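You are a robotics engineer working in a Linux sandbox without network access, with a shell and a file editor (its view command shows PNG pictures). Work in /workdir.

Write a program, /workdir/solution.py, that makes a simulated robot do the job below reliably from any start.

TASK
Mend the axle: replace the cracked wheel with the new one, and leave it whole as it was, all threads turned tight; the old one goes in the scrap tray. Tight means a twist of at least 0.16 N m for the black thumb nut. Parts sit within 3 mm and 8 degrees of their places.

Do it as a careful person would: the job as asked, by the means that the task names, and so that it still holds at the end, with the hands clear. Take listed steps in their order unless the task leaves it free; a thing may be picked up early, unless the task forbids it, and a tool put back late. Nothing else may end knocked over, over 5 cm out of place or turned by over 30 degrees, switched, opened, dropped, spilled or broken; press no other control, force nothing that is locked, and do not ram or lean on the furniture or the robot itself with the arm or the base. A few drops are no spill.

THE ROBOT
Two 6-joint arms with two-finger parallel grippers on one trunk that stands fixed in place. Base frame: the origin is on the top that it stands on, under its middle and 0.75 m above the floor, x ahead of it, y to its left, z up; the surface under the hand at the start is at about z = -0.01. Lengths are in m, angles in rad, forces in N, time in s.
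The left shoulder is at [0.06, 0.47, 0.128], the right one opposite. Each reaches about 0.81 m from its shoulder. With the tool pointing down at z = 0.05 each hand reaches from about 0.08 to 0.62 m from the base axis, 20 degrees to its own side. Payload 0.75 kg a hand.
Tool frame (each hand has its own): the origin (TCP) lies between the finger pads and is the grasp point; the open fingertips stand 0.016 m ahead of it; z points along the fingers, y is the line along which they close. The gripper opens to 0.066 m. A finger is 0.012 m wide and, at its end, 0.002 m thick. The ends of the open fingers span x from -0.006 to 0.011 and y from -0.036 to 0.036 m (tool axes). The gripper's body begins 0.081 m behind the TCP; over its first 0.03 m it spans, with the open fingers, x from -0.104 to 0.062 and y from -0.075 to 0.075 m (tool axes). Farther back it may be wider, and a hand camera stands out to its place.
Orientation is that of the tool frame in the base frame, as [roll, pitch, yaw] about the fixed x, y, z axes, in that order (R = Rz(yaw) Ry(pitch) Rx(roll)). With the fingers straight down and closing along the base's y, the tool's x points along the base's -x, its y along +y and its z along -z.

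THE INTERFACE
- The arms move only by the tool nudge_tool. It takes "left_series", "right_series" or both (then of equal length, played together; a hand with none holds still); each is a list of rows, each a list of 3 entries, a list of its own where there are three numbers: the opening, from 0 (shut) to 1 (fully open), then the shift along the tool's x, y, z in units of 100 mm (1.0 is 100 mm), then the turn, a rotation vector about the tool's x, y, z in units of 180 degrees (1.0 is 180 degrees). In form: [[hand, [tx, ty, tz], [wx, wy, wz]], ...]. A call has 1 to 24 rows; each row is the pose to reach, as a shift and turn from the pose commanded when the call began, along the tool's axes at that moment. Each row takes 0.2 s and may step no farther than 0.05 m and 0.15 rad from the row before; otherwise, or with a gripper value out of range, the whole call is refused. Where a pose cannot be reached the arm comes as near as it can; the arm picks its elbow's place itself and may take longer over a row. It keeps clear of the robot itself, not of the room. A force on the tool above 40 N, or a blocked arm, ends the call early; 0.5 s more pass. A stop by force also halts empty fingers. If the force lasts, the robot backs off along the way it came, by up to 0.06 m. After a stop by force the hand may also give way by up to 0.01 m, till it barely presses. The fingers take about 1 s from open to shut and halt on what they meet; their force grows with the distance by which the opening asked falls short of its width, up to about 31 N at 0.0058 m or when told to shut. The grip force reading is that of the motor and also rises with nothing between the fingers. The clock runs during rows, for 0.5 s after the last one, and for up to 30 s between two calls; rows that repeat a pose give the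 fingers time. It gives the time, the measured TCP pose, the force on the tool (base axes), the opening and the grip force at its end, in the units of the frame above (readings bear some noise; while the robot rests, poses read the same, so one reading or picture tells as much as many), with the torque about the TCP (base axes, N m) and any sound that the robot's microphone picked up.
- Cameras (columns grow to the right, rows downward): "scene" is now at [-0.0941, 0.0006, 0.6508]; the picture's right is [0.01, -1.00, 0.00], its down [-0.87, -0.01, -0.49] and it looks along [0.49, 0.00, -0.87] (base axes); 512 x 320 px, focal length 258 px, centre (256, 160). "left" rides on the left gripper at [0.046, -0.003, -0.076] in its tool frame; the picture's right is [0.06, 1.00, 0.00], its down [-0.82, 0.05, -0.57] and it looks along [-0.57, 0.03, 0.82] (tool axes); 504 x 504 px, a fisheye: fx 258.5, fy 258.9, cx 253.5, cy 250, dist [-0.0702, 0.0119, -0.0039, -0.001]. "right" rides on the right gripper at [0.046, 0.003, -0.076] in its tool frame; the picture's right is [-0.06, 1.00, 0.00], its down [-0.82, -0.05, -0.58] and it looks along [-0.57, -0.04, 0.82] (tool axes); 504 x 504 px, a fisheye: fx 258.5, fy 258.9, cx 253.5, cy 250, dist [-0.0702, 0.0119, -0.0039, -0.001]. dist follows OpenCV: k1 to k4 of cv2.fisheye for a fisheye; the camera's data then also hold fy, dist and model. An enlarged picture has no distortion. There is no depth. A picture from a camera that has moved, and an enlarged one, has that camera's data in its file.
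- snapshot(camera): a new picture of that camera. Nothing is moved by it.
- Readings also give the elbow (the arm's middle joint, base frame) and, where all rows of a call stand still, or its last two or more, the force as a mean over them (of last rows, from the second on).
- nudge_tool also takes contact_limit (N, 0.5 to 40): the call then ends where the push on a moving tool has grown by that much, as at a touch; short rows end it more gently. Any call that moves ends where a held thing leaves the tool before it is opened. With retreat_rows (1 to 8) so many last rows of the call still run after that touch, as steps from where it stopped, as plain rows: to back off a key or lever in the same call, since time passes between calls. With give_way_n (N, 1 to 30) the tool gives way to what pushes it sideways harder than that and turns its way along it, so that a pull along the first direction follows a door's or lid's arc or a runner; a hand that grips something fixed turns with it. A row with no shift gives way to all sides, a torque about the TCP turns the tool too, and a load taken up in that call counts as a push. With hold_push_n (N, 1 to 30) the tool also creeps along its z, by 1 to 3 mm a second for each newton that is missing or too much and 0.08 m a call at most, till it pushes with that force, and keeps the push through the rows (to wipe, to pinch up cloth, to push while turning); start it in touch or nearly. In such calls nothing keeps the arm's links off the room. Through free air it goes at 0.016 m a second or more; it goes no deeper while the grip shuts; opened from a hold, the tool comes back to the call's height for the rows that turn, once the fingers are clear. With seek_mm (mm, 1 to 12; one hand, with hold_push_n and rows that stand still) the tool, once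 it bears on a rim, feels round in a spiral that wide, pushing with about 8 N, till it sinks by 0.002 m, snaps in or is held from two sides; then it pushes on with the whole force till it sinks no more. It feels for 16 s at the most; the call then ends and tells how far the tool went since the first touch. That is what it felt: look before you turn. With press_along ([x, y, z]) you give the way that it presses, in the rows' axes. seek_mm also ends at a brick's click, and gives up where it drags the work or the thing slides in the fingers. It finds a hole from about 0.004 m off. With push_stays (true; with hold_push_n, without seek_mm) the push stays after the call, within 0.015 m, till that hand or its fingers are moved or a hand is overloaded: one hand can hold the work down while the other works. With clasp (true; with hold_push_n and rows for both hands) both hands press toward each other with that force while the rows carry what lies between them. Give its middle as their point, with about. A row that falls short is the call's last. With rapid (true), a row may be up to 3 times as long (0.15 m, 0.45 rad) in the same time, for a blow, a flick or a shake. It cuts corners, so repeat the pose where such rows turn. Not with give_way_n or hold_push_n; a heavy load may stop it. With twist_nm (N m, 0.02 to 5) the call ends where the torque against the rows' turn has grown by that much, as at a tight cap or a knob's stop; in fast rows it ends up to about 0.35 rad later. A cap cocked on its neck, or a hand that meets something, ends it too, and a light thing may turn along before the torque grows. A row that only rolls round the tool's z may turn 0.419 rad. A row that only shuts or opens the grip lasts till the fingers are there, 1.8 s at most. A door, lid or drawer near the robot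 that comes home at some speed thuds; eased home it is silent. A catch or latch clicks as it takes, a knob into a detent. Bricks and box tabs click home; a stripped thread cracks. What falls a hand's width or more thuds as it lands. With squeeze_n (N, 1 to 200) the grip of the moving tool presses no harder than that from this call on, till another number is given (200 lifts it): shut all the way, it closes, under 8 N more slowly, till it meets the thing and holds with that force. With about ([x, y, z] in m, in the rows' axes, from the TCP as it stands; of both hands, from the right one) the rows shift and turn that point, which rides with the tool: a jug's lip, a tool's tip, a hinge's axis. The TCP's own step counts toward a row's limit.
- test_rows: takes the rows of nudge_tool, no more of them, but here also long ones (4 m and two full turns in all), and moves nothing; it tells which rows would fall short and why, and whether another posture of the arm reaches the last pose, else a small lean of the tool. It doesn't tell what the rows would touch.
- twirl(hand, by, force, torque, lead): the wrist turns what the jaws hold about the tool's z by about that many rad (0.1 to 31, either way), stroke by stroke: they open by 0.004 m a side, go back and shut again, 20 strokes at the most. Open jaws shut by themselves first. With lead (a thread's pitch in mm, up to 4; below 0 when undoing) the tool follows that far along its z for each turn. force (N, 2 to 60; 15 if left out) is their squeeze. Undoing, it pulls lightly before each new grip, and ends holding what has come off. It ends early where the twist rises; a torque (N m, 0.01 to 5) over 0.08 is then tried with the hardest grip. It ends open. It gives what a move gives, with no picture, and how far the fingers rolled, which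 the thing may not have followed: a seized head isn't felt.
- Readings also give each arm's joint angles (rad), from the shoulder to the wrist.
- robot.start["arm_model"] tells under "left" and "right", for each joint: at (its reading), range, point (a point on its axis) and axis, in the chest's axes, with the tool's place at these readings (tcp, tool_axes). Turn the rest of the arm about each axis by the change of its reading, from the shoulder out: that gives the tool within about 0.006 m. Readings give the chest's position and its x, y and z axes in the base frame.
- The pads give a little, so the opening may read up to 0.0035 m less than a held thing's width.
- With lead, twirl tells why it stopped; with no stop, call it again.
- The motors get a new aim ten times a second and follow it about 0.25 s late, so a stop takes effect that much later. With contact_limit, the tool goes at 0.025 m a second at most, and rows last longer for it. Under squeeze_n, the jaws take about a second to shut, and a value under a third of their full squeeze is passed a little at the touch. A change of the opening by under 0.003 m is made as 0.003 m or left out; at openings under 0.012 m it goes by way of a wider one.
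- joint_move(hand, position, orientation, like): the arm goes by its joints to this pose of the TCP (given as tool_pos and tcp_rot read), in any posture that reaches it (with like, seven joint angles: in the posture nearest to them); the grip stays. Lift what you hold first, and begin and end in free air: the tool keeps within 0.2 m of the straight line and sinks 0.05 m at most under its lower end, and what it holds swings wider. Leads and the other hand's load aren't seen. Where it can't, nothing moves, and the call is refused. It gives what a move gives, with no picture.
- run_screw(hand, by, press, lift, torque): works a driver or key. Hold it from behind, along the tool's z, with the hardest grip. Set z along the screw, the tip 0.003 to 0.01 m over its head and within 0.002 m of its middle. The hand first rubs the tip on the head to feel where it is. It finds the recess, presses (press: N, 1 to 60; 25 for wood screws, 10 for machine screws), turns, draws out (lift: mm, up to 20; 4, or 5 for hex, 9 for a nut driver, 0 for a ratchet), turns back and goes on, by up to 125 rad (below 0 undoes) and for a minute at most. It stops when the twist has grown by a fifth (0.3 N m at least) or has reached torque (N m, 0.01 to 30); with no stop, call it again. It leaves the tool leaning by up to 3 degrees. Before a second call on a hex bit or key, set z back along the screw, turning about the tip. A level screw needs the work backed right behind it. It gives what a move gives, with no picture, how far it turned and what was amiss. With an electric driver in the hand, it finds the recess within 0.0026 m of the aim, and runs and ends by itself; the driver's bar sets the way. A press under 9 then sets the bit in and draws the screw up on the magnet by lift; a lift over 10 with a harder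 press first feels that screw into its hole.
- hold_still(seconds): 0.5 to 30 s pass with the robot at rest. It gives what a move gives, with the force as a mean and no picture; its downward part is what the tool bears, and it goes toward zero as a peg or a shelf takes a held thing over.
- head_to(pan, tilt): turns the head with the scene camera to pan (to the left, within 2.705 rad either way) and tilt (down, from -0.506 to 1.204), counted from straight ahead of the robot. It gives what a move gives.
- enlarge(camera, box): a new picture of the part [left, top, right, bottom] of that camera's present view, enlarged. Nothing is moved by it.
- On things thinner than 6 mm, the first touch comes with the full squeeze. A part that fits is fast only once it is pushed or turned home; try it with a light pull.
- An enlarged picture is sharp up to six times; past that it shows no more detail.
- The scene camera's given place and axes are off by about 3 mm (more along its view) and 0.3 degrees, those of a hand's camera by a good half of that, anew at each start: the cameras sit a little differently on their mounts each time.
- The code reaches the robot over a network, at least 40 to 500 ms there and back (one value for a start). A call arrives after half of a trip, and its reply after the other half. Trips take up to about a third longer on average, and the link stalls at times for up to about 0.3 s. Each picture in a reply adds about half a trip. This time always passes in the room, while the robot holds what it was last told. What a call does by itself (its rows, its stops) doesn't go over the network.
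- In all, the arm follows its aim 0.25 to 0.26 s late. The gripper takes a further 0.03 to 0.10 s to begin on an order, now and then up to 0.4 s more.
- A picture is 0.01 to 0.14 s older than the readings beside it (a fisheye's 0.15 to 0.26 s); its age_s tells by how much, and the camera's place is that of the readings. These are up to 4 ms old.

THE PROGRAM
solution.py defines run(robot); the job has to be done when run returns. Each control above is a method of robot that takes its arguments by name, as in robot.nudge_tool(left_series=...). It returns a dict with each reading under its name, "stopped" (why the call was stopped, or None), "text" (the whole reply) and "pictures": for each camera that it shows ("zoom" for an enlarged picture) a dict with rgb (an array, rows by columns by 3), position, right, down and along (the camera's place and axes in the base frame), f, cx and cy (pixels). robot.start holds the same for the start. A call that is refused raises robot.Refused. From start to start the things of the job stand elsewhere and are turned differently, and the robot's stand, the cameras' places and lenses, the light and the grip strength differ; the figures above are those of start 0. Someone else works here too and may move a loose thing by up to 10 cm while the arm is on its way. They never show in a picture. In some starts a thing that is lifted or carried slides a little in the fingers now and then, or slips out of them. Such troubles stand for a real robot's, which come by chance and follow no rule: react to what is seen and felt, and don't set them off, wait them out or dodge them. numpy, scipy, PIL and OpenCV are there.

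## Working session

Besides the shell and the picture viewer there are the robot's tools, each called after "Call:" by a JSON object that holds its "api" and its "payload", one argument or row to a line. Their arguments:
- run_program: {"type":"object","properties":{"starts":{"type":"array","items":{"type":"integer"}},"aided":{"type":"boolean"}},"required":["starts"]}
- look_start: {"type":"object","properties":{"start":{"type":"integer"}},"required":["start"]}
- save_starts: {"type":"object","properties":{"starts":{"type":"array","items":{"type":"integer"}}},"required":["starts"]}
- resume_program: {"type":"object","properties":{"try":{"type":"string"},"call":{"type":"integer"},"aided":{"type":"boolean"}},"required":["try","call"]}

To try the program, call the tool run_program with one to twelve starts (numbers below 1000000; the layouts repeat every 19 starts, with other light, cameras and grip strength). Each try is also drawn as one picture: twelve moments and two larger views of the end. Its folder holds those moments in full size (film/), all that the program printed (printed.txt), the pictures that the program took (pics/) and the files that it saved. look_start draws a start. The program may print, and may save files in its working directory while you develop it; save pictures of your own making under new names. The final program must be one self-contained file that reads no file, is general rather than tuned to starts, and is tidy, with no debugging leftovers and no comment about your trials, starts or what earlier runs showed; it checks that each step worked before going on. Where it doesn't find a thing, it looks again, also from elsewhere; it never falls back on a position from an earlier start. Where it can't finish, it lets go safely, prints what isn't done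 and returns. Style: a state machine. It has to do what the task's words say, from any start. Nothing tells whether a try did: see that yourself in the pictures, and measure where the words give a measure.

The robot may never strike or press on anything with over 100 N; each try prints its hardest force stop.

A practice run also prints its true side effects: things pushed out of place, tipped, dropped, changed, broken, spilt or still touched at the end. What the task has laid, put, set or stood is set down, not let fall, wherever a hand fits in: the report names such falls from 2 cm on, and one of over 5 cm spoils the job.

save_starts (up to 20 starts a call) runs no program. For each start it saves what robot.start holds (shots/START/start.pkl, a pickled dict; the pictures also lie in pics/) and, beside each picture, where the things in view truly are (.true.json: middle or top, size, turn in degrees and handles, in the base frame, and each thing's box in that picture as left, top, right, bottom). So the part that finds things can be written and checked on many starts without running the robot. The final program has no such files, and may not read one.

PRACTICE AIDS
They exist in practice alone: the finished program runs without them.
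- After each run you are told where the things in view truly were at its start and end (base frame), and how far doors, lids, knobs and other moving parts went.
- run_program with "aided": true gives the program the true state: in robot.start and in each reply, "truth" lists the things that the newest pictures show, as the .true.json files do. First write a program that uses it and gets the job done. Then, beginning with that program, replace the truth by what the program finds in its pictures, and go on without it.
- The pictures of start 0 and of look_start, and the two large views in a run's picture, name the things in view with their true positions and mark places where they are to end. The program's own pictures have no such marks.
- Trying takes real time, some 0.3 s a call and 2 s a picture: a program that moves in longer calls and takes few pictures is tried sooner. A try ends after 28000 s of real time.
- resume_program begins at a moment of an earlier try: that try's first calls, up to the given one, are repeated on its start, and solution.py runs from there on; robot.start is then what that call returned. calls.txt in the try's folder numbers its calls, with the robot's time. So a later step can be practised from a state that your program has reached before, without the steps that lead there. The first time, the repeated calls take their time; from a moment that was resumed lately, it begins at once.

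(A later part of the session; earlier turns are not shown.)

```bash
cd /workdir && cat src/c_vision.py
```

```text
# ---------------------------------------------------------------------------------------------
# Pictures


def camera_axes(picture):
    return np.array([picture[key] for key in ('right', 'down', 'along')])


class Camera:
    """A pinhole or fisheye camera at a place in the base frame."""

    def __init__(self, data, position, axes):
        self.position, self.axes = position, axes
        self.focal = np.array([data['f'], data.get('fy', data['f'])])
        self.centre = np.array([data['cx'], data['cy']]) - 0.5
        self.distortion = data['dist'] if data.get('model') == 'fisheye' else None

    def _bend(self, angle):
        square, k = angle * angle, self.distortion
        return angle * (1 + square * (k[0] + square * (k[1] + square * (k[2] + square * k[3]))))

    def project(self, points):
        local = (points - self.position) @ self.axes.T
        if self.distortion is None:
            scale = 1 / np.maximum(local[..., 2], 1e-4)
        else:
            off = np.maximum(np.hypot(local[..., 0], local[..., 1]), 1e-9)
            scale = self._bend(np.minimum(np.arctan2(off, local[..., 2]), 1.4)) / off
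        return self.centre + self.focal * local[..., :2] * scale[..., None]

    def ray(self, pixels):
        plane = (np.asarray(pixels, float) - self.centre) / self.focal
        if self.distortion is None:
            return unit(np.concatenate([plane, np.ones_like(plane[..., :1])], -1)) @ self.axes
        angles = np.linspace(0, 1.4, 400)
        angle = np.interp(np.linalg.norm(plane, axis=-1, keepdims=True), self._bend(angles), angles)
        return np.concatenate([unit(plane) * np.sin(angle), np.cos(angle)], -1) @ self.axes

    def on_level(self, pixels, height):
        ray = self.ray(pixels)
        return self.position + ray * (height - self.position[2]) / np.minimum(ray[..., 2:], -1e-3)


class View(Camera):
    """A picture with its camera; `clear` marks the pixels that the robot's own hand leaves free."""

    def __init__(self, data, position, axes, clear=None):
        super().__init__(data, position, axes)
        self.image = cv2.GaussianBlur(np.asarray(data['rgb'], np.float32), (0, 0), 1.0)
        self.clear = np.ones(self.image.shape[:2], np.float32) if clear is None else clear


def sample(image, pixels):
    grid = np.clip(pixels, -1e4, 1e4).reshape(-1, pixels.shape[-2], 2).astype(np.float32)
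    values = cv2.remap(image, grid[..., 0], grid[..., 1], cv2.INTER_LINEAR)
    return values.reshape(pixels.shape[:-1] + image.shape[2:])


@dataclass
class Sighting:
    base: np.ndarray    # middle of the underside
    axis: np.ndarray
    quality: float      # share of the expected outline that shows as an edge


def outline(camera, shape, base, axis, spacing=4.0):
    """Points and tangents of the edges of a shape that the camera can see."""
    toward = camera.position - base
    x = unit(toward - axis * (toward @ axis) + 1e-9)
    frame = np.array([x, np.cross(axis, x), axis])
    eye = frame @ toward / MM
    step = spacing * np.linalg.norm(eye) / camera.focal[0]
    points, tangents = [], []
    for radius, height in shape.rings:
        count = int(np.clip(2 * np.pi * radius / step, 24, 160))
        a = (np.arange(count) + 0.5) * 2 * np.pi / count
        points.append(np.c_[radius * np.cos(a), radius * np.sin(a), np.full(count, height)])
        tangents.append(np.c_[-np.sin(a), np.cos(a), np.zeros(count)])
    for radius, low, high in shape.walls:
        if eye[0] > 1.05 * radius:
            a = np.arccos(radius / eye[0])
            count = int(np.clip((high - low) * unit(eye)[0] / step, 1, 60))
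            heights = low + (high - low) * (np.arange(count) + 0.5) / count
            for side in (a, -a):
                points.append(np.c_[np.tile([radius * np.cos(side), radius * np.sin(side)], (count, 1)), heights])
                tangents.append(np.tile(UP, (count, 1)))
    points, tangents = np.vstack(points), np.vstack(tangents)
    sight = eye - points
    nearest = -(points * sight)[:, :2].sum(1) / np.maximum((sight[:, :2] ** 2).sum(1), 1e-9)

    def radius_at(t):
        return np.linalg.norm((points + sight * t[:, None])[:, :2], axis=1)

    seen, margin = np.ones(len(points), bool), 0.25
    for inner, outer, low, high in shape.solids:
        ends = (np.array([[low + margin], [high - margin]]) - points[:, 2]) / (sight[:, 2] + 1e-9)
        enter, leave = np.maximum(ends.min(0), 0), ends.max(0)
        seen &= ~((leave > enter) & (radius_at(np.clip(nearest, enter, leave)) < outer - margin)
                  & (np.maximum(radius_at(enter), radius_at(leave)) > inner + margin))
    return base + points[seen] @ frame * MM, tangents[seen] @ frame, frame


def outline_pixels(camera, points, tangents):
    pixels = camera.project(points)
    along = unit(camera.project(points + 1e-4 * tangents) - pixels)
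    return pixels, along, along[:, ::-1] * [1, -1]


def nearest_edges(view, pixels, along, across, reach):
    """For each outline pixel: the offset of the likeliest edge, its weight, and whether it is in clear view."""
    steps = np.arange(-reach - 1, reach + 1.01, 0.5)
    lines = pixels[:, None] + across[:, None] * steps[:, None]
    profile = sum(sample(view.image, lines + along[:, None] * shift) for shift in (-1.5, 0, 1.5)) / 3
    clear = sample(view.clear, lines).min(1) > 0.99
    slope, steps = np.linalg.norm(profile[:, 2:] - profile[:, :-2], axis=2), steps[1:-1]
    inner = slope[:, 1:-1]
    peaks = (inner >= slope[:, :-2]) & (inner > slope[:, 2:])
    score = peaks * inner / (inner + 6) * np.exp(-0.5 * (steps[1:-1] / (0.6 * reach)) ** 2)
    rows, best = np.arange(len(pixels)), score.argmax(1) + 1
    before, top, after = slope[rows, best - 1], slope[rows, best], slope[rows, best + 1]
    offset = steps[best] + 0.25 * (before - after) / np.minimum(before - 2 * top + after, -1e-6)
    weight = clear * peaks.any(1) * top ** 2 / (top ** 2 + 16)
    return np.clip(offset, -reach, reach), weight, clear


def fit_shape(view, shape, base, axis, reaches=(8, 6, 4, 3, 2, 2), shift_sd=0.02, tilt_sd=0.1):
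    """Move and tilt a shape until its outline lies on the picture's edges."""
    first_base, first_axis, quality = base, axis, 0.0
    prior = 1 / np.r_[np.broadcast_to(shift_sd, 3), tilt_sd, tilt_sd] ** 2
    for reach in reaches:
        points, tangents, frame = outline(view, shape, base, axis)
        if len(points) < 8:
            return Sighting(base, axis, 0.0)
        pixels, along, across = outline_pixels(view, points, tangents)
        offset, weight, clear = nearest_edges(view, pixels, along, across, reach)
        motions = list(np.eye(3)) + [np.cross(pivot, points - base) for pivot in frame[:2]]
        effect = np.stack([((view.project(points + 1e-5 * m) - pixels) * across).sum(1) for m in motions], 1) / 1e-5
        way_back = np.r_[first_base - base, frame[:2] @ np.cross(axis, first_axis)]
        change = np.zeros(5)
        for scale in np.maximum(0.5, 0.5 * reach * 0.75 ** np.arange(6)):
            trust = weight / (1 + ((offset - effect @ change) / scale) ** 2) ** 2
            change = np.linalg.solve(effect.T @ (effect * trust[:, None]) + np.diag(prior),
                                     effect.T @ (trust * offset) + prior * way_back)
        base, axis = base + change[:3], rotation(change[3:] @ frame[:2]) @ axis
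        close = max(1.0, 0.3 * MM * view.focal[0] / np.linalg.norm(base - view.position))
        quality = weight[np.abs(offset - effect @ change) < close].sum() / max(clear.sum(), 0.4 * len(clear))
    return Sighting(base, axis, quality)


def fit_near(view, shape, base, axis, within, **options):
    """Slide the outline over the picture by up to `within` metres, then fit it where it matches best."""
    points, tangents, _ = outline(view, shape, base, axis, 8.0)
    pixels, _, across = outline_pixels(view, points, tangents)
    middle = points.mean(0)
    reach = within * view.focal[0] / np.linalg.norm(middle - view.position)
    step = max(1.5, reach / 25)
    smooth = cv2.GaussianBlur(view.image, (0, 0), 0.5 * step)
    slopes = [cv2.Sobel(smooth, -1, *d) * view.clear[..., None] * step / 16 for d in ((1, 0), (0, 1))]
    line = np.arange(-reach, reach + step, step)
    shifts = np.stack(np.meshgrid(line, line), -1).reshape(-1, 2)
    trial = pixels + shifts[:, None]
    strength = np.linalg.norm(sum(sample(s, trial) * across[:, [i]].astype(np.float32)
                                  for i, s in enumerate(slopes)), axis=2)
    score = (strength / (strength + 4)).mean(1)
    found, pixel = [], view.project(middle)
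    for _ in range(3):
        shift = shifts[score.argmax()]
        score[np.linalg.norm(shifts - shift, axis=1) < 2.5 * step] = 0
        moved = base + view.on_level(pixel + shift, middle[2]) - middle
        found.append(fit_shape(view, shape, moved, axis, **options))
    return max(found, key=lambda sighting: sighting.quality)


def finger_corners(width):
    return [(FINGER + [0, width / 2, 0]) * [1, side, 1] for side in (1, -1)]


def clear_of_hand(camera, size, width):
    """Mask of the pixels beside the hand, for a camera given in the tool's frame."""
    clear = np.ones(size, np.uint8)
    for corners in finger_corners(width):
        border = np.linspace(corners, np.roll(corners, -1, 0), 12, axis=1).reshape(-1, 3)
        cv2.fillPoly(clear, [np.round(camera.project(border)).astype(np.int32)], 0)
    if camera.distortion is not None:
        rays = camera.ray(np.indices(size)[::-1].transpose(1, 2, 0))
        clear[(rays[..., 2] < 0.25) | (rays @ camera.axes[2] < 0.47)] = 0
    return cv2.erode(clear, np.ones((7, 7))).astype(np.float32)


def fit_fingers(view, width):
    """How far a hand camera, given in the tool's frame, sits off its place, and how well its fingers fit then."""
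    edges = [(np.linspace(corners[i], corners[i + 1], count + 2)[1:-1], unit(corners[i + 1] - corners[i]))
             for corners in finger_corners(width) for i, count in FINGER_EDGES]
    points = np.vstack([line for line, _ in edges])
    tangents = np.vstack([np.broadcast_to(tangent, line.shape) for line, tangent in edges])
    shifts = (np.indices((13, 13, 13)).reshape(3, -1).T - 6) * MM
    trial, across = view.project(points - shifts[:, None]), outline_pixels(view, points, tangents)[2]
    brightness = np.log(view.image.sum(2) + 30)
    contrast = np.abs(sample(brightness, trial + 3 * across) - sample(brightness, trial - 3 * across))
    shift, quality = shifts[np.minimum(contrast, 0.7).sum(1).argmax()], 0.0
    for reach in (6, 4, 2, 2):
        pixels, along, across = outline_pixels(view, points - shift, tangents)
        offset, weight, _ = nearest_edges(view, pixels, along, across, reach)
        fit = least_squares(lambda x: (((view.project(points - x) - pixels) * across).sum(1) - offset) * weight,
                            shift, loss='cauchy', f_scale=reach / 4, x_scale=MM)
        shift, quality = fit.x, (weight * (np.abs(fit.fun) < 0.8)).mean()
    return shift, quality


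def is_blue(colour, least=0.08):
    r, g, b = np.moveaxis(colour, -1, 0)
    return ((b - r) / (b + r + 20) > least) & (g > (1 + 0.6 * least) * r)


def is_red(colour):
    r, g, b = colour
    return (r - max(g, b)) / (r + 15) > 0.28


def wood(shade, plain):
    """Which of a picture's plain pixels have the table's colour; `shade` is the picture's logarithm."""
    if not plain.any():
        return plain
    shade = cv2.GaussianBlur(shade, (0, 0), 1.0)
    light = shade.mean(2)
    hue = shade - light[..., None]
    warmth = hue[..., 0] - hue[..., 2]
    warm = plain & (warmth >= np.median(warmth[plain]))
    return (plain & (np.linalg.norm(hue - np.median(hue[warm], 0), axis=2) < 0.025 + 0.07 * np.median(warmth[warm]))
            & (np.abs(light - np.median(light[warm])) < 0.45))


def colour_at(view, points):
    """The colour that most of these points show, or None if they are out of view."""
    pixels = view.project(points)
    seen = sample(view.clear, pixels) > 0.99
    return np.median(sample(view.image, pixels)[seen], 0) if seen.mean() > 0.3 else None


def blobs(mask, least):
    """Middles of a mask's patches, largest first."""
    _, _, stats, middles = cv2.connectedComponentsWithStats(mask.astype(np.uint8))
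    areas = stats[1:, cv2.CC_STAT_AREA]
    return [middles[1 + i] for i in np.argsort(-areas) if areas[i] >= least]


def find_stack(view, table):
    """The assembled axle, sought from its blue cap; `table` is the rough height of the table."""
    best = Sighting(np.zeros(3), UP, 0.0)
    for pixel in [blob for least in (0.25, 0.12) for blob in blobs(is_blue(view.image, least) * view.clear, 25)[:3]]:
        cap = view.on_level(pixel, table + 0.149)
        if np.linalg.norm(cap - view.position) > 0.6:
            continue
        leaning = [(0, 0)] + [(t * np.cos(a), t * np.sin(a)) for t, n in ((0.05, 6), (0.1, 10))
                              for a in np.arange(n) * 2 * np.pi / n]
        for lean in leaning:
            axis = unit(np.r_[lean, 1.0])
            found = fit_shape(view, STACK_SHAPE, cap - 0.089 * axis, axis, (12, 9, 6, 4, 3, 2, 2))
            best = max(best, found, key=lambda sighting: sighting.quality)
            if best.quality > 0.62:
                return best
    return best


CLEARLY_SEEN = 0.45     # the least quality of a sighting that is believed
CELL = 2 * MM
CORNER = np.array([-0.08, -0.64])
GRID = CORNER + np.indices((380, 640)).transpose(1, 2, 0) * CELL


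class TopView:
    """What some pictures show of a level at some height, redrawn on the grid."""

    def __init__(self, views, height):
        self.points = np.dstack([GRID, np.full(GRID.shape[:2], height)])
        count, grain, self.bare = 0, 0, False
        for view in views:
            pixels = view.project(self.points)
            seen = (sample(view.clear, pixels) > 0.99) & (unit(view.position - self.points)[..., 2] > 0.62)
            shade = np.log(sample(view.image, pixels) + 25)
            dx, dy = cv2.Sobel(shade, -1, 0, 1) / 8, cv2.Sobel(shade, -1, 1, 0) / 8
            edges = (dx * dx + dy * dy).sum(2)
            count = count + seen.astype(np.float32)
            grain = grain + np.array([dx * dx - dy * dy, 2 * dx * dy]).sum(3) * seen / (edges + 0.04 ** 2)
            self.bare = self.bare | wood(shade, seen & (edges < 0.05 ** 2))
        self.grain = grain / np.maximum(count, 1)

    def match(self, points, directions):
        """For each cell, how well an outline round it (points, and the angles of their normals) lies on edges."""
        cells = np.round(points / CELL).astype(int)
        half, score = np.abs(cells).max(), 0
        for grain, wave in zip(self.grain, (np.cos, np.sin)):
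            kernel = np.zeros((2 * half + 1,) * 2, np.float32)
            np.add.at(kernel, tuple((cells + half).T), wave(2 * directions) / len(cells))
            score = score + cv2.filter2D(grain, -1, kernel, borderType=cv2.BORDER_CONSTANT)
        return score

    def circles(self, radii, least=0.25, most=40):
        """The likeliest middles of concentric circles, best first."""
        angles = np.linspace(0, 2 * np.pi, 180, endpoint=False)
        ring = np.c_[np.cos(angles), np.sin(angles)]
        score = self.match(np.vstack([ring * radius for radius in radii]), np.tile(angles, len(radii)))
        for _ in range(most):
            best = np.unravel_index(score.argmax(), score.shape)
            if score[best] < least:
                break
            yield self.points[best]
            score[flat_distance(GRID, GRID[best]) < max(radii)] = 0

    def square(self, half):
        """Middle, turn and score of the likeliest square."""
        found = []
        for turn in np.linspace(0, np.pi / 2, 45, endpoint=False):
            points, directions = square_outline(half, turn)
            score = self.match(points[:, :2], directions)
            best = np.unravel_index(score.argmax(), score.shape)
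            found.append((self.points[best], turn, score[best]))
        return max(found, key=lambda entry: entry[2])
```

```bash
cd /workdir && cat src/d_arm.py
```

```text
# ---------------------------------------------------------------------------------------------
# Arms


class Chain:
    """The kinematics of one arm, as its motors read them."""

    JOINTS = [0, 1, 3, 4, 5, 6]

    def __init__(self, start, side):
        model, chest = start['arm_model'][side], np.array(start['chest position'])
        self.zero = np.array(model['at'])[self.JOINTS]
        self.limits = np.array(model['range'])[self.JOINTS]
        self.points = np.array(model['point'])[self.JOINTS] + chest
        self.axes = unit(np.array(model['axis'])[self.JOINTS])
        self.tool = np.array(model['tcp']) + chest
        self.tool_axes = Rotation.from_matrix(np.array(model['tool_axes']).T).as_matrix()
        self.shoulder = self.points[1]

    def unfold(self, angles):
        """Tool position, tool axes and Jacobian at these joint angles."""
        turn, shift, axes, points = np.eye(3), np.zeros(3), [], []
        for axis, point, angle in zip(self.axes, self.points, angles - self.zero):
            axes.append(turn @ axis)
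            points.append(turn @ point + shift)
            joint = rotation(axis * angle)
            shift, turn = shift + turn @ (point - joint @ point), turn @ joint
        position = turn @ self.tool + shift
        return position, turn @ self.tool_axes, np.hstack([np.cross(axes, position - points), axes]).T

    def pose(self, angles):
        return self.unfold(angles)[:2]

    def solve(self, position, axes, angles):
        """Joint angles near the given ones that reach a pose, or None."""
        for _ in range(40):
            here, here_axes, jacobian = self.unfold(angles)
            miss = np.r_[position - here, rotation_vector(axes @ here_axes.T)]
            if np.abs(miss).max() < 1e-6:
                return angles
            step = np.linalg.solve(jacobian.T @ jacobian + 1e-7 * np.eye(6), jacobian.T @ miss)
            angles = angles + step * min(1, 0.3 / np.abs(step).max())
        return None


class Arm:
    """One arm with its hand camera. Poses are true ones: the readings with the calibrated errors put right."""

    # How far a joint's aim has to lead before friction lets the joint follow.
    LEAD = np.array([4.5, 9.0, 8.0, 1.0, 3.0, 5.5]) * 1e-3
    SAG = np.array([0, -15, -4, 0, -5, 0]) * 1e-3         # how far the command stands off the joints at rest
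    STIFFNESS = np.array([43, 265, 227, 78, 37, 10.0])    # N m per rad that a joint is held off its aim
    # Expected size of the errors: joint zeros, sag of three joints, camera shift, camera turn.
    ERROR_SD = np.r_[[0.06] * 6, [0.03] * 3, [0.002] * 3, [0.004] * 3]

    def __init__(self, robot, side):
        self.robot, self.side = robot, side
        self.sign = 1 if side == 'left' else -1
        self.chain = Chain(robot.start, side)
        self.errors = np.zeros(len(self.ERROR_SD))
        self.opening, self.least_width = FULL_OPENING, 0.0
        self.heard = ''
        self.note(robot.start)
        self.aim = self.angles          # the joint angles last asked for
        self.slack = np.zeros(6)        # how far they stand off the joints on average, learnt from each move
        self.lens = robot.start['pictures'][side]
        position, axes = self.chain.pose(self.angles)
        self.mount = axes.T @ (self.lens['position'] - position)
        self.mount_axes = Rotation.from_matrix(camera_axes(self.lens) @ axes).as_matrix()
        self.tips_quality, self.tips_seen = -1.0, None
        self.find_fingers(self.lens)

    def note(self, reply):
        """Take the readings from a reply."""
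        def read(name):
            return np.array(reply[f'{self.side}_{name}'])

        coarse = read('joint angles')[Chain.JOINTS]
        fine = self.chain.solve(read('tool_pos'), Rotation.from_euler('xyz', read('tcp_rot')).as_matrix(), coarse)
        self.angles = coarse if fine is None else fine
        self.width, self.force, self.moment = float(read('gripper_width')), read('ft_force'), read('moment')
        self.heard += ''.join(line for line in reply['text'].splitlines() if line.startswith('heard'))

    # Geometry

    def joint_errors(self, angles, errors):
        sagging = [1, 2, 4]
        offsets = errors[:6].copy()
        offsets[sagging] -= errors[6:9] * self.chain.unfold(angles)[2][2, sagging]
        return offsets

    def true_pose(self, angles, errors):
        return self.chain.pose(angles + self.joint_errors(angles, errors))

    def camera_pose(self, position, axes, errors):
        return position + axes @ (self.mount + errors[9:12]), self.mount_axes @ (axes @ rotation(errors[12:15])).T

    @property
    def pose(self):
        return self.true_pose(self.angles, self.errors)

    @property
    def jacobian(self):
        return self.chain.unfold(self.angles + self.errors[:6])[2]

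    @property
    def rolled(self):
        """How far the hand is turned about the fingers' direction from the middle of its range."""
        return float(-self.sign * self.angles[5])

    def angles_for(self, position, axes, near):
        """The readings at which the tool truly has this pose, or None if it is out of reach."""
        true = self.chain.solve(position, axes, near + self.errors[:6])
        if true is None:
            return None
        angles = true - self.joint_errors(true - self.joint_errors(true, self.errors), self.errors)
        inside = np.all((angles > self.chain.limits[:, 0]) & (angles < self.chain.limits[:, 1]))
        return angles if inside else None

    def strain(self, position, axes):
        """How far a pose swings the elbow back behind the shoulder, or stretches the arm out."""
        angles = self.angles_for(position, axes, self.chain.zero * [1, 1, 1, 0, 1, 0])
        if angles is None:
            return np.inf
        return max(0.0, -0.18 - angles[1]) + max(0.0, 0.7 - angles[2])

    def reach(self, point):
        return flat_distance(point, self.chain.shoulder)

    def outward(self, point):
        return unit((point - self.chain.shoulder) * FLAT)

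    def facing(self, point, lean=0.0, yaw=0.0):
        """Tool axes over a point: fingers down, leaning away from the shoulder, camera on the shoulder's side."""
        x, y, _ = self.outward(point)
        return rotation(UP * (np.arctan2(y, x) + yaw)) @ rotation([0, -lean, 0]) @ FINGERS_DOWN

    # Moving

    def send(self, steps, aim, **options):
        """Send shifts and turns as rows of nudge_tool; tells whether a limit among the options stopped them."""
        rows = [[self.opening / FULL_OPENING, (shift / 0.1).tolist(), (turn / np.pi).tolist()] for shift, turn in steps]
        reply = self.robot.nudge_tool(**{f'{self.side}_series': rows}, **options)
        self.note(reply)
        fell_short = 'hand out of reach' in reply['text']
        self.aim = self.angles + self.slack if reply['stopped'] or fell_short else aim
        if self.least_width and self.width < self.least_width:
            self.least_width = 0.0
            raise Trouble(f'the {self.side} hand has lost its hold')
        if fell_short or reply['stopped'] and not options:
            raise Trouble(reply['stopped'] or f'the {self.side} arm fell short of its aim')
        return bool(reply['stopped'])

    def play(self, aims):
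        """Take the joints through a list of aims."""
        for first in range(0, len(aims), 24):
            batch = aims[first:first + 24]
            (origin, origin_axes), *poses = [self.chain.pose(aim + self.SAG) for aim in [self.aim, *batch]]
            self.send([(origin_axes.T @ (position - origin), rotation_vector(origin_axes.T @ axes))
                       for position, axes in poses], batch[-1])

    def line(self, position, turn, speed):
        """Joint angles along a straight line, or None if it is out of reach."""
        start, start_axes = self.pose
        count = int(max(np.linalg.norm(position - start) / (0.2 * speed), np.linalg.norm(turn) / 0.08)) + 1
        path = [self.angles]
        for t in np.arange(1, count + 1) / count:
            t = t * t * (3 - 2 * t)
            path.append(self.angles_for(start + t * (position - start), rotation(t * turn) @ start_axes, path[-1]))
            if path[-1] is None:
                return None
        return path

    def move(self, position, axes=None, speed=0.1):
        """Go along a straight line, each joint's aim leading by what its friction takes."""
        turn = np.zeros(3) if axes is None else rotation_vector(axes @ self.pose[1].T)
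        path = self.line(position, turn, speed)
        if path is None and abs(unit(turn)[2]) > 0.8:
            path = self.line(position, turn - 2 * np.pi * unit(turn), speed)
        if path is None:
            raise Trouble(f'the {self.side} arm cannot reach {np.round(position, 3)}')
        lead, aims = self.aim - self.angles - self.slack, []
        for angles, change in zip(path[1:], np.diff(path, axis=0)):
            lead = np.clip(lead + change * np.abs(change) / 2e-3, -self.LEAD, self.LEAD)
            aims.append(angles + self.slack + lead)
        self.play(aims + aims[-1:])
        self.slack = self.slack + 0.25 * np.clip(path[-1] - self.angles, -0.015, 0.015)

    def shifting(self, shift):
        """The change of aim for a small shift: up and down with the arm, sideways with the wrist, which sticks least."""
        jacobian = self.jacobian
        change = np.linalg.solve(jacobian, np.r_[shift * UP, 0, 0, 0])
        change[3:5] += np.linalg.solve(jacobian[:2, 3:5], shift[:2])
        return change

    def correct(self, miss):
        self.play([self.aim + self.shifting(miss)])

    def settle(self, position, axes, within=0.6 * MM, height=2.5 * MM):
        """Move, and correct until the tool stands within the tolerances."""
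        here, here_axes = self.pose
        if np.linalg.norm(position - here) > 6 * MM or np.linalg.norm(rotation_vector(axes @ here_axes.T)) > 0.025:
            self.move(position, axes, speed=0.04)
        for _ in range(8):
            miss = position - self.pose[0]
            if abs(miss[2]) > height:
                self.correct(0.8 * miss)
            elif np.linalg.norm(miss[:2]) > within:
                self.correct(0.8 * miss * FLAT)
            else:
                break

    def bearing(self, force):
        """The change of aim that bears down with a force, without pushing sideways."""
        return -force * self.jacobian[2] / self.STIFFNESS

    def press(self, force):
        """Bear down by so many newtons more."""
        self.play([self.aim + self.bearing(force)])

    def relax(self, force=0.0):
        """Stop pushing and twisting, but for a downward force, so that the hand stays put when it opens."""
        aim = self.angles + self.slack + self.bearing(force)
        self.play(np.linspace(self.aim, aim, int(np.abs(aim - self.aim).max() / 0.01) + 2)[1:])

    def lower(self, position, step=2 * MM, push=3.0):
        """Step down to a position, keeping over it, until something bears the tool; returns the height left."""
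        free, moving = [2.0, 2.0], True
        for _ in range(int((self.pose[0] - position)[2] / step) + 20):
            miss = position - self.pose[0]
            if miss[2] > -1 * MM:
                break
            if moving or self.force[2] < np.median(free) - 2:
                self.correct(np.r_[0.7 * miss[:2], max(miss[2], -step)])
            elif self.force[2] < np.median(free) + push:
                self.press(1.5)
            else:
                break
            moving = (position - self.pose[0])[2] - miss[2] > 0.4 * MM
            if moving:
                free.append(self.force[2])
        return (self.pose[0] - position)[2]

    def wiggle(self, reach):
        """Rub to and fro under a light push; tells whether the tool sinks."""
        start = self.pose[0][2]
        self.relax(6)
        self.play([self.aim + self.shifting(way * share) for way in circle(reach, 3)
                   for share in (0.5, 1, 0.5, 0, -0.5, -1, -0.5, 0)])
        return self.pose[0][2] < start - 1 * MM

    def work_down(self, position, within):
        """Lower what is held, wiggling it where it catches; tells whether it gets near enough to a position."""
        for _ in range(6):
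            if self.lower(position, 2.5 * MM) < within:
                return True
            if not (self.wiggle(2 * MM) or self.wiggle(4 * MM)):
                break
        return False

    def pull(self, *forces):
        """Pull upward with one force after the other; tells whether what is held has come along."""
        start = self.pose[0][2]
        for force in forces:
            self.relax(-force)
            if self.pose[0][2] > start + 3 * MM:
                return True
        return False

    def roll(self, angle, advance=0.0, step=0.4, **options):
        """Turn about the fingers' direction while advancing along it."""
        count = int(abs(angle) / step) + 1
        aim = self.aim + np.linalg.solve(self.jacobian, np.r_[advance * self.pose[1][:, 2], 0, 0, 0])
        aim[5] -= self.sign * angle
        shares = np.r_[np.arange(1, count + 1) / count, 1, 1]
        return self.send([(UP * advance * t, UP * angle * t) for t in shares], aim, **options)

    def set_opening(self, width):
        self.opening, self.least_width = float(np.clip(width, 0, FULL_OPENING)), 0.0
        self.play([self.aim] * 3)

    def grip(self, width):
        """Shut the fingers on something of this width, and watch from then on that it stays between them."""
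        self.set_opening(0)
        if not width - 5 * MM < self.width < width + 3 * MM:
            raise Trouble(f'the fingers closed to {self.width / MM:.0f} mm instead of {width / MM:.0f} mm')
        self.least_width = self.width - 7 * MM

    # Looking

    def view_of(self, picture):
        on_tool = Camera(picture, *self.camera_pose(np.zeros(3), np.eye(3), self.errors))
        clear = clear_of_hand(on_tool, picture['rgb'].shape[:2], self.width)
        return View(picture, *self.camera_pose(*self.pose, self.errors), clear)

    def find_fingers(self, picture):
        """Learn where the fingertips are for the camera, if this picture shows them better than those before."""
        shift, quality = fit_fingers(View(picture, self.mount, self.mount_axes), self.width)
        if quality > self.tips_quality:
            self.tips_quality, self.errors[9:12] = quality, shift
            self.tips_seen = self.mount_axes @ (TIPS - self.mount - shift)

    def look(self):
        return self.view_of(self.robot.snapshot(camera=self.side)['pictures'][self.side])

    def look_at(self, point, radius):
        """A picture of what lies within a radius of a point, enlarged where that helps."""
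        camera = Camera(self.lens, *self.camera_pose(*self.pose, self.errors))
        half = max(camera.focal[0] * radius / np.linalg.norm(point - camera.position), 42)
        if half > 140:
            return self.look()
        size = np.array(self.lens['rgb'].shape[1::-1])
        middle = np.clip(camera.project(point), half, size - half)
        box = [int(edge) for edge in np.r_[middle - half, middle + half]]
        return self.view_of(self.robot.enlarge(camera=self.side, box=box)['pictures']['zoom'])


def fit_arm_errors(records):
    """Fit the arms' errors so that all sightings of an upright thing agree; returns its place.

    A record is an arm, its joint readings, and a point on the thing and its direction in the camera's frame.
    """
    arms = list(dict.fromkeys(record[0] for record in records))
    scale = np.r_[[0.01] * 3, np.tile(Arm.ERROR_SD, len(arms))]

    def unpack(x):
        return x[:3], dict(zip(arms, x[3:].reshape(len(arms), -1)))

    def sightings(errors):
        for arm, angles, point, axis in records:
            eye, eye_axes = arm.camera_pose(*arm.true_pose(angles, errors[arm]), errors[arm])
            yield eye + point @ eye_axes, axis @ eye_axes, np.linalg.norm(point)

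    def misses(x):
        place, errors = unpack(x)
        rows = [x[3:] / scale[3:]]
        for arm in arms:
            eye, eye_axes = arm.camera_pose(np.zeros(3), np.eye(3), errors[arm])
            rows.append((eye + arm.tips_seen @ eye_axes - TIPS) / (0.2 * MM))
        for point, axis, distance in sightings(errors):
            rows += [(point - place) / (0.0022 * distance), axis[:2] / (0.017 * distance)]
        return np.concatenate(rows)

    guess = np.concatenate([next(sightings({arm: arm.errors for arm in arms}))[0]] + [arm.errors for arm in arms])
    place, errors = unpack(least_squares(misses, guess, x_scale=scale, loss='soft_l1', f_scale=2, ftol=1e-5).x)
    for arm in arms:
        arm.errors = errors[arm]
    return place
```

```bash
cd /workdir && cat src/e_table.py && sed -n 1,290p src/f_job.py
```

```text
# ---------------------------------------------------------------------------------------------
# The table


def hand_outline(opening):
    """Points round the hand's bulk, in the tool's axes."""
    square = square_outline(1.0, 0.0, 9)[0]
    return np.vstack([square * [(b - a) / 2, half + share * opening / MM, 0] + [(a + b) / 2, 0, z]
                      for a, b, half, share, z in HAND_LAYERS]) * MM


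def has_colour(view, part, base):
    """Whether something at a place has a part's hue; the wheels are told apart by their tyres against their rims."""
    colour = colour_at(view, base + circle(part.radius - 3.5 * MM) + (part.height - 2 * MM) * UP)
    if colour is None or (is_blue(colour), is_red(colour)) != (part is CAP, part is SHIELD):
        return False
    if part.seat:
        return True
    rim = colour_at(view, base + circle(60 * MM) + part.height * UP)
    return rim is not None and (colour.sum() < 0.62 * rim.sum()) == (part is NEW_WHEEL)


def sight_lying(view, part, place):
    """Where a part lies flat, if the picture shows it near a place; else None."""
    found = fit_near(view, part.shape, place, UP, 15 * MM, tilt_sd=1e-4, shift_sd=[0.02, 0.02, 0.5 * MM])
    level = abs(found.base[2] - place[2]) < 0.06 * np.linalg.norm(view.position - place)
    return found.base if found.quality > CLEARLY_SEEN and level and has_colour(view, part, found.base) else None


def jig_direction(views, axle):
    """Which way the blue leg runs from the axle."""
    ways, score = circle(1.0, 120), 0
    points = axle - 25 * MM * UP + ways[:, None] * np.linspace(0.09, JIG_LENGTH, 40)[:, None]
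    for view in views:
        pixels = view.project(points)
        _, g, b = np.moveaxis(sample(view.image, pixels), -1, 0)
        score = score + (np.clip((b - g) / (b + g + 20) - 0.05, 0, 0.2) * sample(view.clear, pixels)).sum(1)
    return ways[score.argmax()]


class Table:
    """What is known of the table and of what lies on it."""

    def __init__(self, axle):
        self.axle, self.level = axle, axle[2] - SHOULDER_HEIGHT
        self.tray, self.tray_turn = None, 0.0
        self.places = {}    # the parts that lie on it
        self.bare = np.zeros(GRID.shape[:2], bool)
        self.jig = []       # points along its middle
        self.clutter = []   # points on the borders of unknown things

    def chart(self, views):
        """Find the tray, the jig, the new wheel, the bare wood and whatever else stands about."""
        tray, turn, score = TopView(views, self.level + TRAY_HEIGHT).square(TRAY_HALF)
        if score < 0.3:
            raise Trouble('the scrap tray is not to be seen')
        self.tray, self.tray_turn = np.r_[tray[:2], self.level + TRAY_FLOOR], turn
        self.jig = self.axle + np.outer(np.linspace(0, JIG_LENGTH - JIG_HALF / 2, 7), jig_direction(views, self.axle))
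        wheel = next(self.likely_places(views, NEW_WHEEL), None)
        if wheel is not None:
            self.places[NEW_WHEEL] = wheel
        self.bare = TopView(views, self.level).bare
        known = self.bare | (GRID[..., 0] < 0.06) | self.over_tray(GRID, 0.04)
        for x, y, radius, _ in self.known_things(CAP):
            known |= flat_distance(GRID, [x, y]) < 1.6 * radius
        unknown = cv2.morphologyEx((~known).astype(np.uint8), cv2.MORPH_OPEN, np.ones((12, 12)))
        self.clutter = GRID[unknown > cv2.erode(unknown, np.ones((3, 3)))][::4]

    def over_tray(self, points, margin=0.0):
        local = (points[..., :2] - self.tray[:2]) @ rotation(UP * self.tray_turn)[:2, :2]
        return np.abs(local).max(-1) < TRAY_HALF + margin

    def likely_places(self, views, part):
        """Places where the pictures show a circle of a part's size and colour, best first."""
        radii = [r * MM for r, h in part.shape.rings if abs(h * MM - part.height) < 3 * MM and r * MM > part.radius / 2]
        for top in TopView(views, self.level + part.height).circles(radii):
            place = top - part.height * UP
            taken = any(flat_distance(place, there) < 15 * MM for other, there in self.places.items() if other is not part)
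            if not taken and any(has_colour(view, part, place) for view in views):
                yield place

    def known_things(self, part):
        """What is in the way while a part is handled, as upright cylinders: x, y, radius, height."""
        things = [(0, 0, POST_RADIUS, 1.0), (*self.axle[:2], 0.02, SHOULDER_HEIGHT + AXLE_LENGTH + 5 * MM),
                  (*self.axle[:2], NEW_WHEEL.radius, SHOULDER_HEIGHT + NEW_WHEEL.height if part.seat else 0.02)]
        things += [(x, y, JIG_HALF, SHOULDER_HEIGHT) for x, y, _ in self.jig]
        things += [(*place[:2], other.radius, other.height + 15 * MM)
                   for other, place in self.places.items() if other is not part]
        rim = self.tray + square_outline(TRAY_HALF, self.tray_turn, 20)[0]
        return things + [(x, y, 5 * MM, TRAY_HEIGHT) for x, y, _ in rim]

    def clearance(self, part, points):
        """How far some points of the hand stay from everything but the part that it handles."""
        things = np.array(self.known_things(part) + [(x, y, 0, 1.0) for x, y in self.clutter])
        gaps = flat_distance(points[:, None, :2], things[:, :2]) - things[:, 2]
        return np.maximum(gaps, points[:, [2]] - self.level - things[:, 3]).min()

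    def room(self, part):
        """For each cell, how far round it the table is bare."""
        bare = cv2.morphologyEx(self.bare.astype(np.uint8), cv2.MORPH_CLOSE, np.ones((6, 6)))
        bare[self.over_tray(GRID)] = 0
        for x, y, radius, _ in self.known_things(part):
            bare[flat_distance(GRID, [x, y]) < radius + 0.01] = 0
        return cv2.distanceTransform(bare, cv2.DIST_L2, 5) * CELL

    def free_spots(self, part, arm):
        """Bare places in easy reach of an arm, best first."""
        room, cells = self.room(part)[::5, ::5].ravel(), GRID[::5, ::5].reshape(-1, 2)
        spots = np.c_[cells, np.full(len(cells), self.level)]
        reach, from_axle = arm.reach(spots), flat_distance(spots, self.axle)
        usable = (room > 0.04) & (reach > 0.24) & (reach < 0.52) & (from_axle > 0.15) & (spots[:, 0] > 0.02)
        cost = from_axle + 2 * np.maximum(np.abs(reach - 0.37) - 0.07, 0) + 4 * np.maximum(0.06 - room, 0)
        return spots[usable][np.argsort(cost[usable])]


# ---------------------------------------------------------------------------------------------
# The job


class State(Enum):
    FIND_AXLE = auto()
    CALIBRATE = auto()
    SURVEY = auto()
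    INSPECT = auto()
    GRIP_ON_AXLE = auto()
    UNSCREW = auto()
    LIFT_OFF = auto()
    SET_ASIDE = auto()
    SCRAP = auto()
    SEARCH = auto()
    PICK_UP = auto()
    PUT_ON = auto()
    SCREW_DOWN = auto()
    PRESS_HOME = auto()
    NEXT_STEP = auto()
    RECOVER = auto()
    GIVE_UP = auto()
    WITHDRAW = auto()
    DONE = auto()


OFF, ON = 'take off', 'put on'
STEPS = ((OFF, CAP), (OFF, NUT), (OFF, SPACER), (OFF, SHIELD), (OFF, OLD_WHEEL),
         (ON, NEW_WHEEL), (ON, SHIELD), (ON, SPACER), (ON, NUT), (ON, CAP))
STATES_PER_STEP = 36        # a step that has taken more is given up
ROUGH_TABLE_LEVEL = -0.01
TRAVEL_HEIGHT = 0.17        # over the table, for whatever hangs lowest from a hand
HOVER = 0.05                # over the pose in which a thing is gripped or let go
# Poses to see the axle from: distance short of it, height over its shoulder, lean, yaw.
CALIBRATION_POSES = ((0.06, 0.16, 0.2, 0), (0.06, 0.135, 0, 1.5), (0.06, 0.135, 0, -1.5), (0.12, 0.13, 0, 0),
                     (0.12, 0.09, 0.35, 0), (0.04, 0.135, 0, 0), (0, 0.135, 0.3, 0))
INSPECTION_POSES = ((0.06, 0.125, 0, 0), (0.09, 0.125, 0.2, 0), (0.03, 0.13, 0, 0.7), (0.03, 0.13, 0, -0.7))
TOO_AWKWARD = 0.75
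STROKE = 5.4                # rad that the wrist turns the nut with one grip
TIGHT, AIMED_TWIST = 0.19, 0.26     # N m on the nut: the least to accept, and what to aim for


class Job:
    """The state machine: each state is the method of its name, and returns the state that follows."""

    def __init__(self, robot):
        self.robot = robot
        self.arms = [Arm(robot, 'left'), Arm(robot, 'right')]
        self.arm = None             # the arm at work; the other one waits at its lookout
        self.steps, self.effort = list(STEPS), 0
        self.records, self.axle, self.table, self.head_shift = [], None, None, None
        self.sighted = None         # where the step's part was last seen on the axle
        self.held, self.lean = None, 0.0    # the held part in the tool's frame, and the lean it was taken with
        self.fast = False           # whether the step's part has been turned tight or pressed home

    def run(self):
        state = State.FIND_AXLE
        while state is not State.DONE:
            state = self.advance(state)

    def advance(self, state):
        self.effort += 1
        try:
            state = getattr(self, state.name.lower())()
        except (Trouble, self.robot.Refused) as trouble:
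            print(f'{state.name}: {trouble}')
            state = State.RECOVER
        return State.GIVE_UP if self.effort > STATES_PER_STEP and state is not State.DONE else state

    @property
    def part(self):
        return self.steps[0][1]

    @property
    def taking_off(self):
        return self.steps[0][0] == OFF

    # Getting about

    def use(self, arm):
        if arm is not self.arm and self.arm is not None:
            self.go_to_lookout()
        self.arm = arm
        return arm

    def aloft(self, position):
        """A point at travel height over a position: far enough out for the elbow, and clear of the head's post."""
        hanging = TIPS[2] + (self.part.grip_height if self.held else 0.0)
        level = ROUGH_TABLE_LEVEL if self.axle is None else self.axle[2] - SHOULDER_HEIGHT
        position = position + max(0.0, 0.31 - self.arm.reach(position)) * self.arm.outward(position)
        position = position + max(0.0, POST_BERTH - flat_distance(position, 0)) * unit(position * FLAT)
        return position + max(0.0, level + TRAVEL_HEIGHT + hanging - position[2]) * UP

    def travel(self, position, axes):
        """Go up, across and down to a pose."""
        arm = self.arm
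        up, over = self.aloft(arm.pose[0]), self.aloft(position)
        if np.linalg.norm(up - arm.pose[0]) > 8 * MM:
            arm.move(up)
        nearest = min(np.linspace(up, over, 12), key=lambda point: flat_distance(point, 0))
        if flat_distance(nearest, 0) < POST_BERTH - 0.015:
            arm.move(self.aloft(nearest), axes)
        if np.linalg.norm(over - position) > 8 * MM:
            arm.move(over, axes)
        arm.move(position, axes)

    def go_to_lookout(self):
        """Take the arm high up to its own side, clear of the other one."""
        shoulder = self.arm.chain.shoulder
        y = (0.0 if self.axle is None else self.axle[1]) + 0.28 * self.arm.sign
        lookout = np.array([shoulder[0] + np.sqrt(max(0.31 ** 2 - (y - shoulder[1]) ** 2, 0.02)), y, 0.34])
        self.travel(lookout, self.arm.facing(lookout))

    def look_round(self):
        position = self.arm.pose[0]
        for yaw in (0.7, -0.7, 0.0):
            self.arm.move(position, self.arm.facing(position, yaw=yaw))
            yield self.arm.look()

    def face_axle(self, short, height, lean, yaw):
        arm = self.arm
        short = max(short, arm.reach(self.axle) - 0.5 - 0.25 * lean)
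        self.travel(self.axle - short * arm.outward(self.axle) + height * UP, arm.facing(self.axle, lean, yaw))

    def best_axes(self, arm, place, lean):
        """How awkward it is at best for an arm to hold the step's part at a place, and the tool's axes for that."""
        part = self.part
        if flat_distance(place, self.axle) < 10 * MM:
            axes = arm.facing(place, lean)
            return arm.strain(self.axle + (AXLE_LENGTH + part.grip_height + 0.018) * UP - axes @ TIPS, axes), axes
        options = []
        for yaw in sorted(np.linspace(-2.5, 2.5, 15), key=abs):
            axes = arm.facing(place, lean, yaw)
            position = place + part.grip_height * UP - axes @ TIPS
            clearance = self.table.clearance(part, position + hand_outline(part.opening) @ axes.T)
            awkward = arm.strain(position + HOVER * UP, axes) + 30 * max(0.0, 0.015 - clearance)
            options.append((awkward + 0.01 * abs(yaw), axes))
            if awkward == 0:
                break
        return min(options, key=lambda option: option[0])

    def plan_grip(self, place):
        """Choose the arm and the lean for taking the step's part from a place to its goal.

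        Returns the tool's axes, or None if no hand fits in there.
        """
        goal, options = self.table.tray if self.part is OLD_WHEEL else self.axle, []
        for arm in self.arms:
            for lean in (0.0, 0.2, 0.3, 0.4, 0.5):
                awkward, axes = self.best_axes(arm, place, lean)
                awkward += self.best_axes(arm, goal, lean)[0]
                if awkward < TOO_AWKWARD:
                    options.append((awkward + 0.4 * lean + max(arm.reach(place), arm.reach(goal)), arm, lean, axes))
        if not options:
            return None
        _, arm, self.lean, axes = min(options, key=lambda option: option[0])
        self.use(arm)
        return axes

    def carrying_pose(self, place, axes):
        """The tool's pose, near the given axes, in which the held part stands upright at a place."""
        axes = turn_between(axes @ self.held.axis, UP) @ axes
        return place - axes @ self.held.base, axes

    # Seeing

    def look_from_head(self):
        """A picture from the head camera, shifted so that it agrees with the hands on where the axle stands."""
        picture = self.robot.snapshot(camera='scene')['pictures']['scene']
        view = View(picture, np.array(picture['position']), camera_axes(picture))
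        if self.head_shift is None:
            found = fit_near(view, STACK_SHAPE, self.axle, UP, 25 * MM, reaches=(3, 2, 2), tilt_sd=1e-4,
                             shift_sd=[0.02, 0.02, 0.01 * MM])
            self.head_shift = (self.axle - found.base) * (found.quality > CLEARLY_SEEN)
        view.position = view.position + self.head_shift
        return view

    def look_over_table(self):
        """Pictures from both lookouts and from the head."""
        working, views = self.arm, []
        try:
            for self.arm in sorted(self.arms, key=lambda arm: arm is not working):
                self.go_to_lookout()
                if not (self.held and self.arm is working):
                    views += self.look_round()
        finally:
            self.arm = working
        return views + [self.look_from_head()]

    def record_axle(self, arm, view):
        """Add what a picture shows of the assembled axle to the calibration; tells whether it shows it."""
        found = find_stack(view, ROUGH_TABLE_LEVEL if self.axle is None else self.axle[2] - SHOULDER_HEIGHT)
        if found.quality < 0.5 and self.axle is not None:
            found = fit_near(view, STACK_SHAPE, self.axle, UP, 15 * MM)
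        if found.quality < 0.5:
            return False
        middle = found.base + NUT.seat * found.axis
        self.records.append((arm, arm.angles, view.axes @ (middle - view.position), view.axes @ found.axis))
        self.axle = fit_arm_errors(self.records) - NUT.seat * UP
        return True

    def sight_axle(self, view):
        """Where the axle stands for the arm as it is now, going by the parts under the step's one."""
        found = fit_shape(view, axle_below(self.part.seat), self.axle, UP, (12, 8, 5, 3, 2, 2),
                          [0.01, 0.01, 0.3 * MM if self.part.seat else 0.01 * MM], 1e-4)
        trusted = found.quality > CLEARLY_SEEN and np.linalg.norm(found.base - self.axle) < 4 * MM
        return found.base if trusted else self.axle

    def sight_on_axle(self):
        """The step's part on the axle: its place, and how far it is over its seat; None if it is not there."""
        part = self.part
        for pose in INSPECTION_POSES:
            self.face_axle(*pose)
            view = self.arm.look_at(self.axle + max(part.seat, 0.04) * UP, max(0.05, 1.1 * part.radius))
            axle = self.sight_axle(view)
            shape, play = part.shape + Shape(solids=((0, 4, 0, 45),) * (part is not CAP)), 0.3 * MM if part.seat else 0.01
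            fits = [fit_shape(view, shape, axle + height * UP, UP, (8, 6, 4, 3, 2, 2), [play, play, 0.01], 0.01)
                    for height in np.arange(part.seat, AXLE_LENGTH + 2 * MM, 2 * MM)]
            found = max(fits, key=lambda fit: fit.quality * (flat_distance(fit.base, axle) < 4 * MM))
            if found.quality > CLEARLY_SEEN and (part.seat or has_colour(view, part, found.base)):
                ray = found.base - view.position
                centred = found.base + ray * ((axle - found.base)[:2] @ ray[:2]) / (ray[:2] @ ray[:2]) * bool(part.seat)
                return centred, centred[2] - axle[2] - part.seat
        return None

    def sight_held(self):
        """Measure anew how the part sits in the fingers, where it may have slid."""
        position, axes = self.arm.pose
        base, axis = position + axes @ self.held.base, axes @ self.held.axis
        view, found = self.arm.look_at(base, self.part.radius + 0.022), Sighting(base, axis, CLEARLY_SEEN)
        for slid in np.array([0, 3, -3, 6, 9, -6]) * MM:
            fit = fit_near(view, self.part.shape, base - slid * UP, axis, 6 * MM, reaches=(12, 10, 8, 6, 4, 3, 2, 2),
                           shift_sd=[0.02, 0.02, 5 * MM], tilt_sd=0.05)
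            found = max(found, fit, key=lambda sighting: sighting.quality)
            if found.quality > 0.7:
                break
        self.held = Sighting(axes.T @ (found.base - position), axes.T @ found.axis, found.quality)

    def places_to_try(self):
        """Where the step's part may lie: where it last was, then wherever a look from above suggests."""
        part, last = self.part, self.table.places.get(self.part)
        if last is not None:
            yield last
        places = self.table.likely_places(self.look_over_table(), part)
        yield from sorted(places, key=lambda place: last is not None and flat_distance(place, last) > 0.12)

    # Handling

    def grip_part(self, place, axes):
        """Come down round the step's part and shut the fingers on it."""
        arm, part = self.arm, self.part
        position = place + (part.grip_height + 5 * MM * self.lean) * UP - axes @ TIPS
        arm.set_opening(part.opening)
        arm.settle(position + 22 * MM * UP, axes, 2.5 * MM, 4 * MM)
        arm.settle(position + 4 * MM * UP, axes, 1 * MM)
        left = arm.lower(position)
        if left > 4 * MM:
            raise Trouble(f'the fingers met something before they were round the {part.name}')
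        if left > 0.5 * MM:
            arm.relax()
        arm.grip(part.grip_width)
        position, axes = arm.pose
        self.held = Sighting(axes.T @ (place - position) * [1, 0, 1], axes.T @ UP, 1.0)

    def let_go(self):
        self.arm.relax()
        self.held = None
        self.arm.set_opening(max(self.part.opening, self.arm.opening))

    def set_down(self, place, axes):
        """Lower the held part until it stands on a place, and let go."""
        arm = self.arm
        position, axes = self.carrying_pose(place, axes)
        position = position + max(0.0, (place - position - axes @ TIPS)[2]) * UP
        arm.settle(position + 8 * MM * UP, axes, 3 * MM, 4 * MM)
        if arm.lower(position - 8 * MM * UP) > 16 * MM:
            raise Trouble(f'something is in the way of the {self.part.name}')
        position, axes = arm.pose
        self.table.places[self.part] = np.r_[(position + axes @ self.held.base)[:2], place[2]]
        self.let_go()
        arm.move(position + HOVER * UP, speed=0.05)

    def thread_on(self, axle, axes):
        """Try round the axle's tip until the held part slides over it."""
        arm, step = self.arm, 1.5 * MM if self.part.seat else 2.5 * MM
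        for offset in np.vstack([np.zeros(3), circle(step, 6), circle(2 * step, 8)]):
            position, upright = self.carrying_pose(axle + offset + AXLE_LENGTH * UP, axes)
            arm.settle(position + 5 * MM * UP, upright)
```

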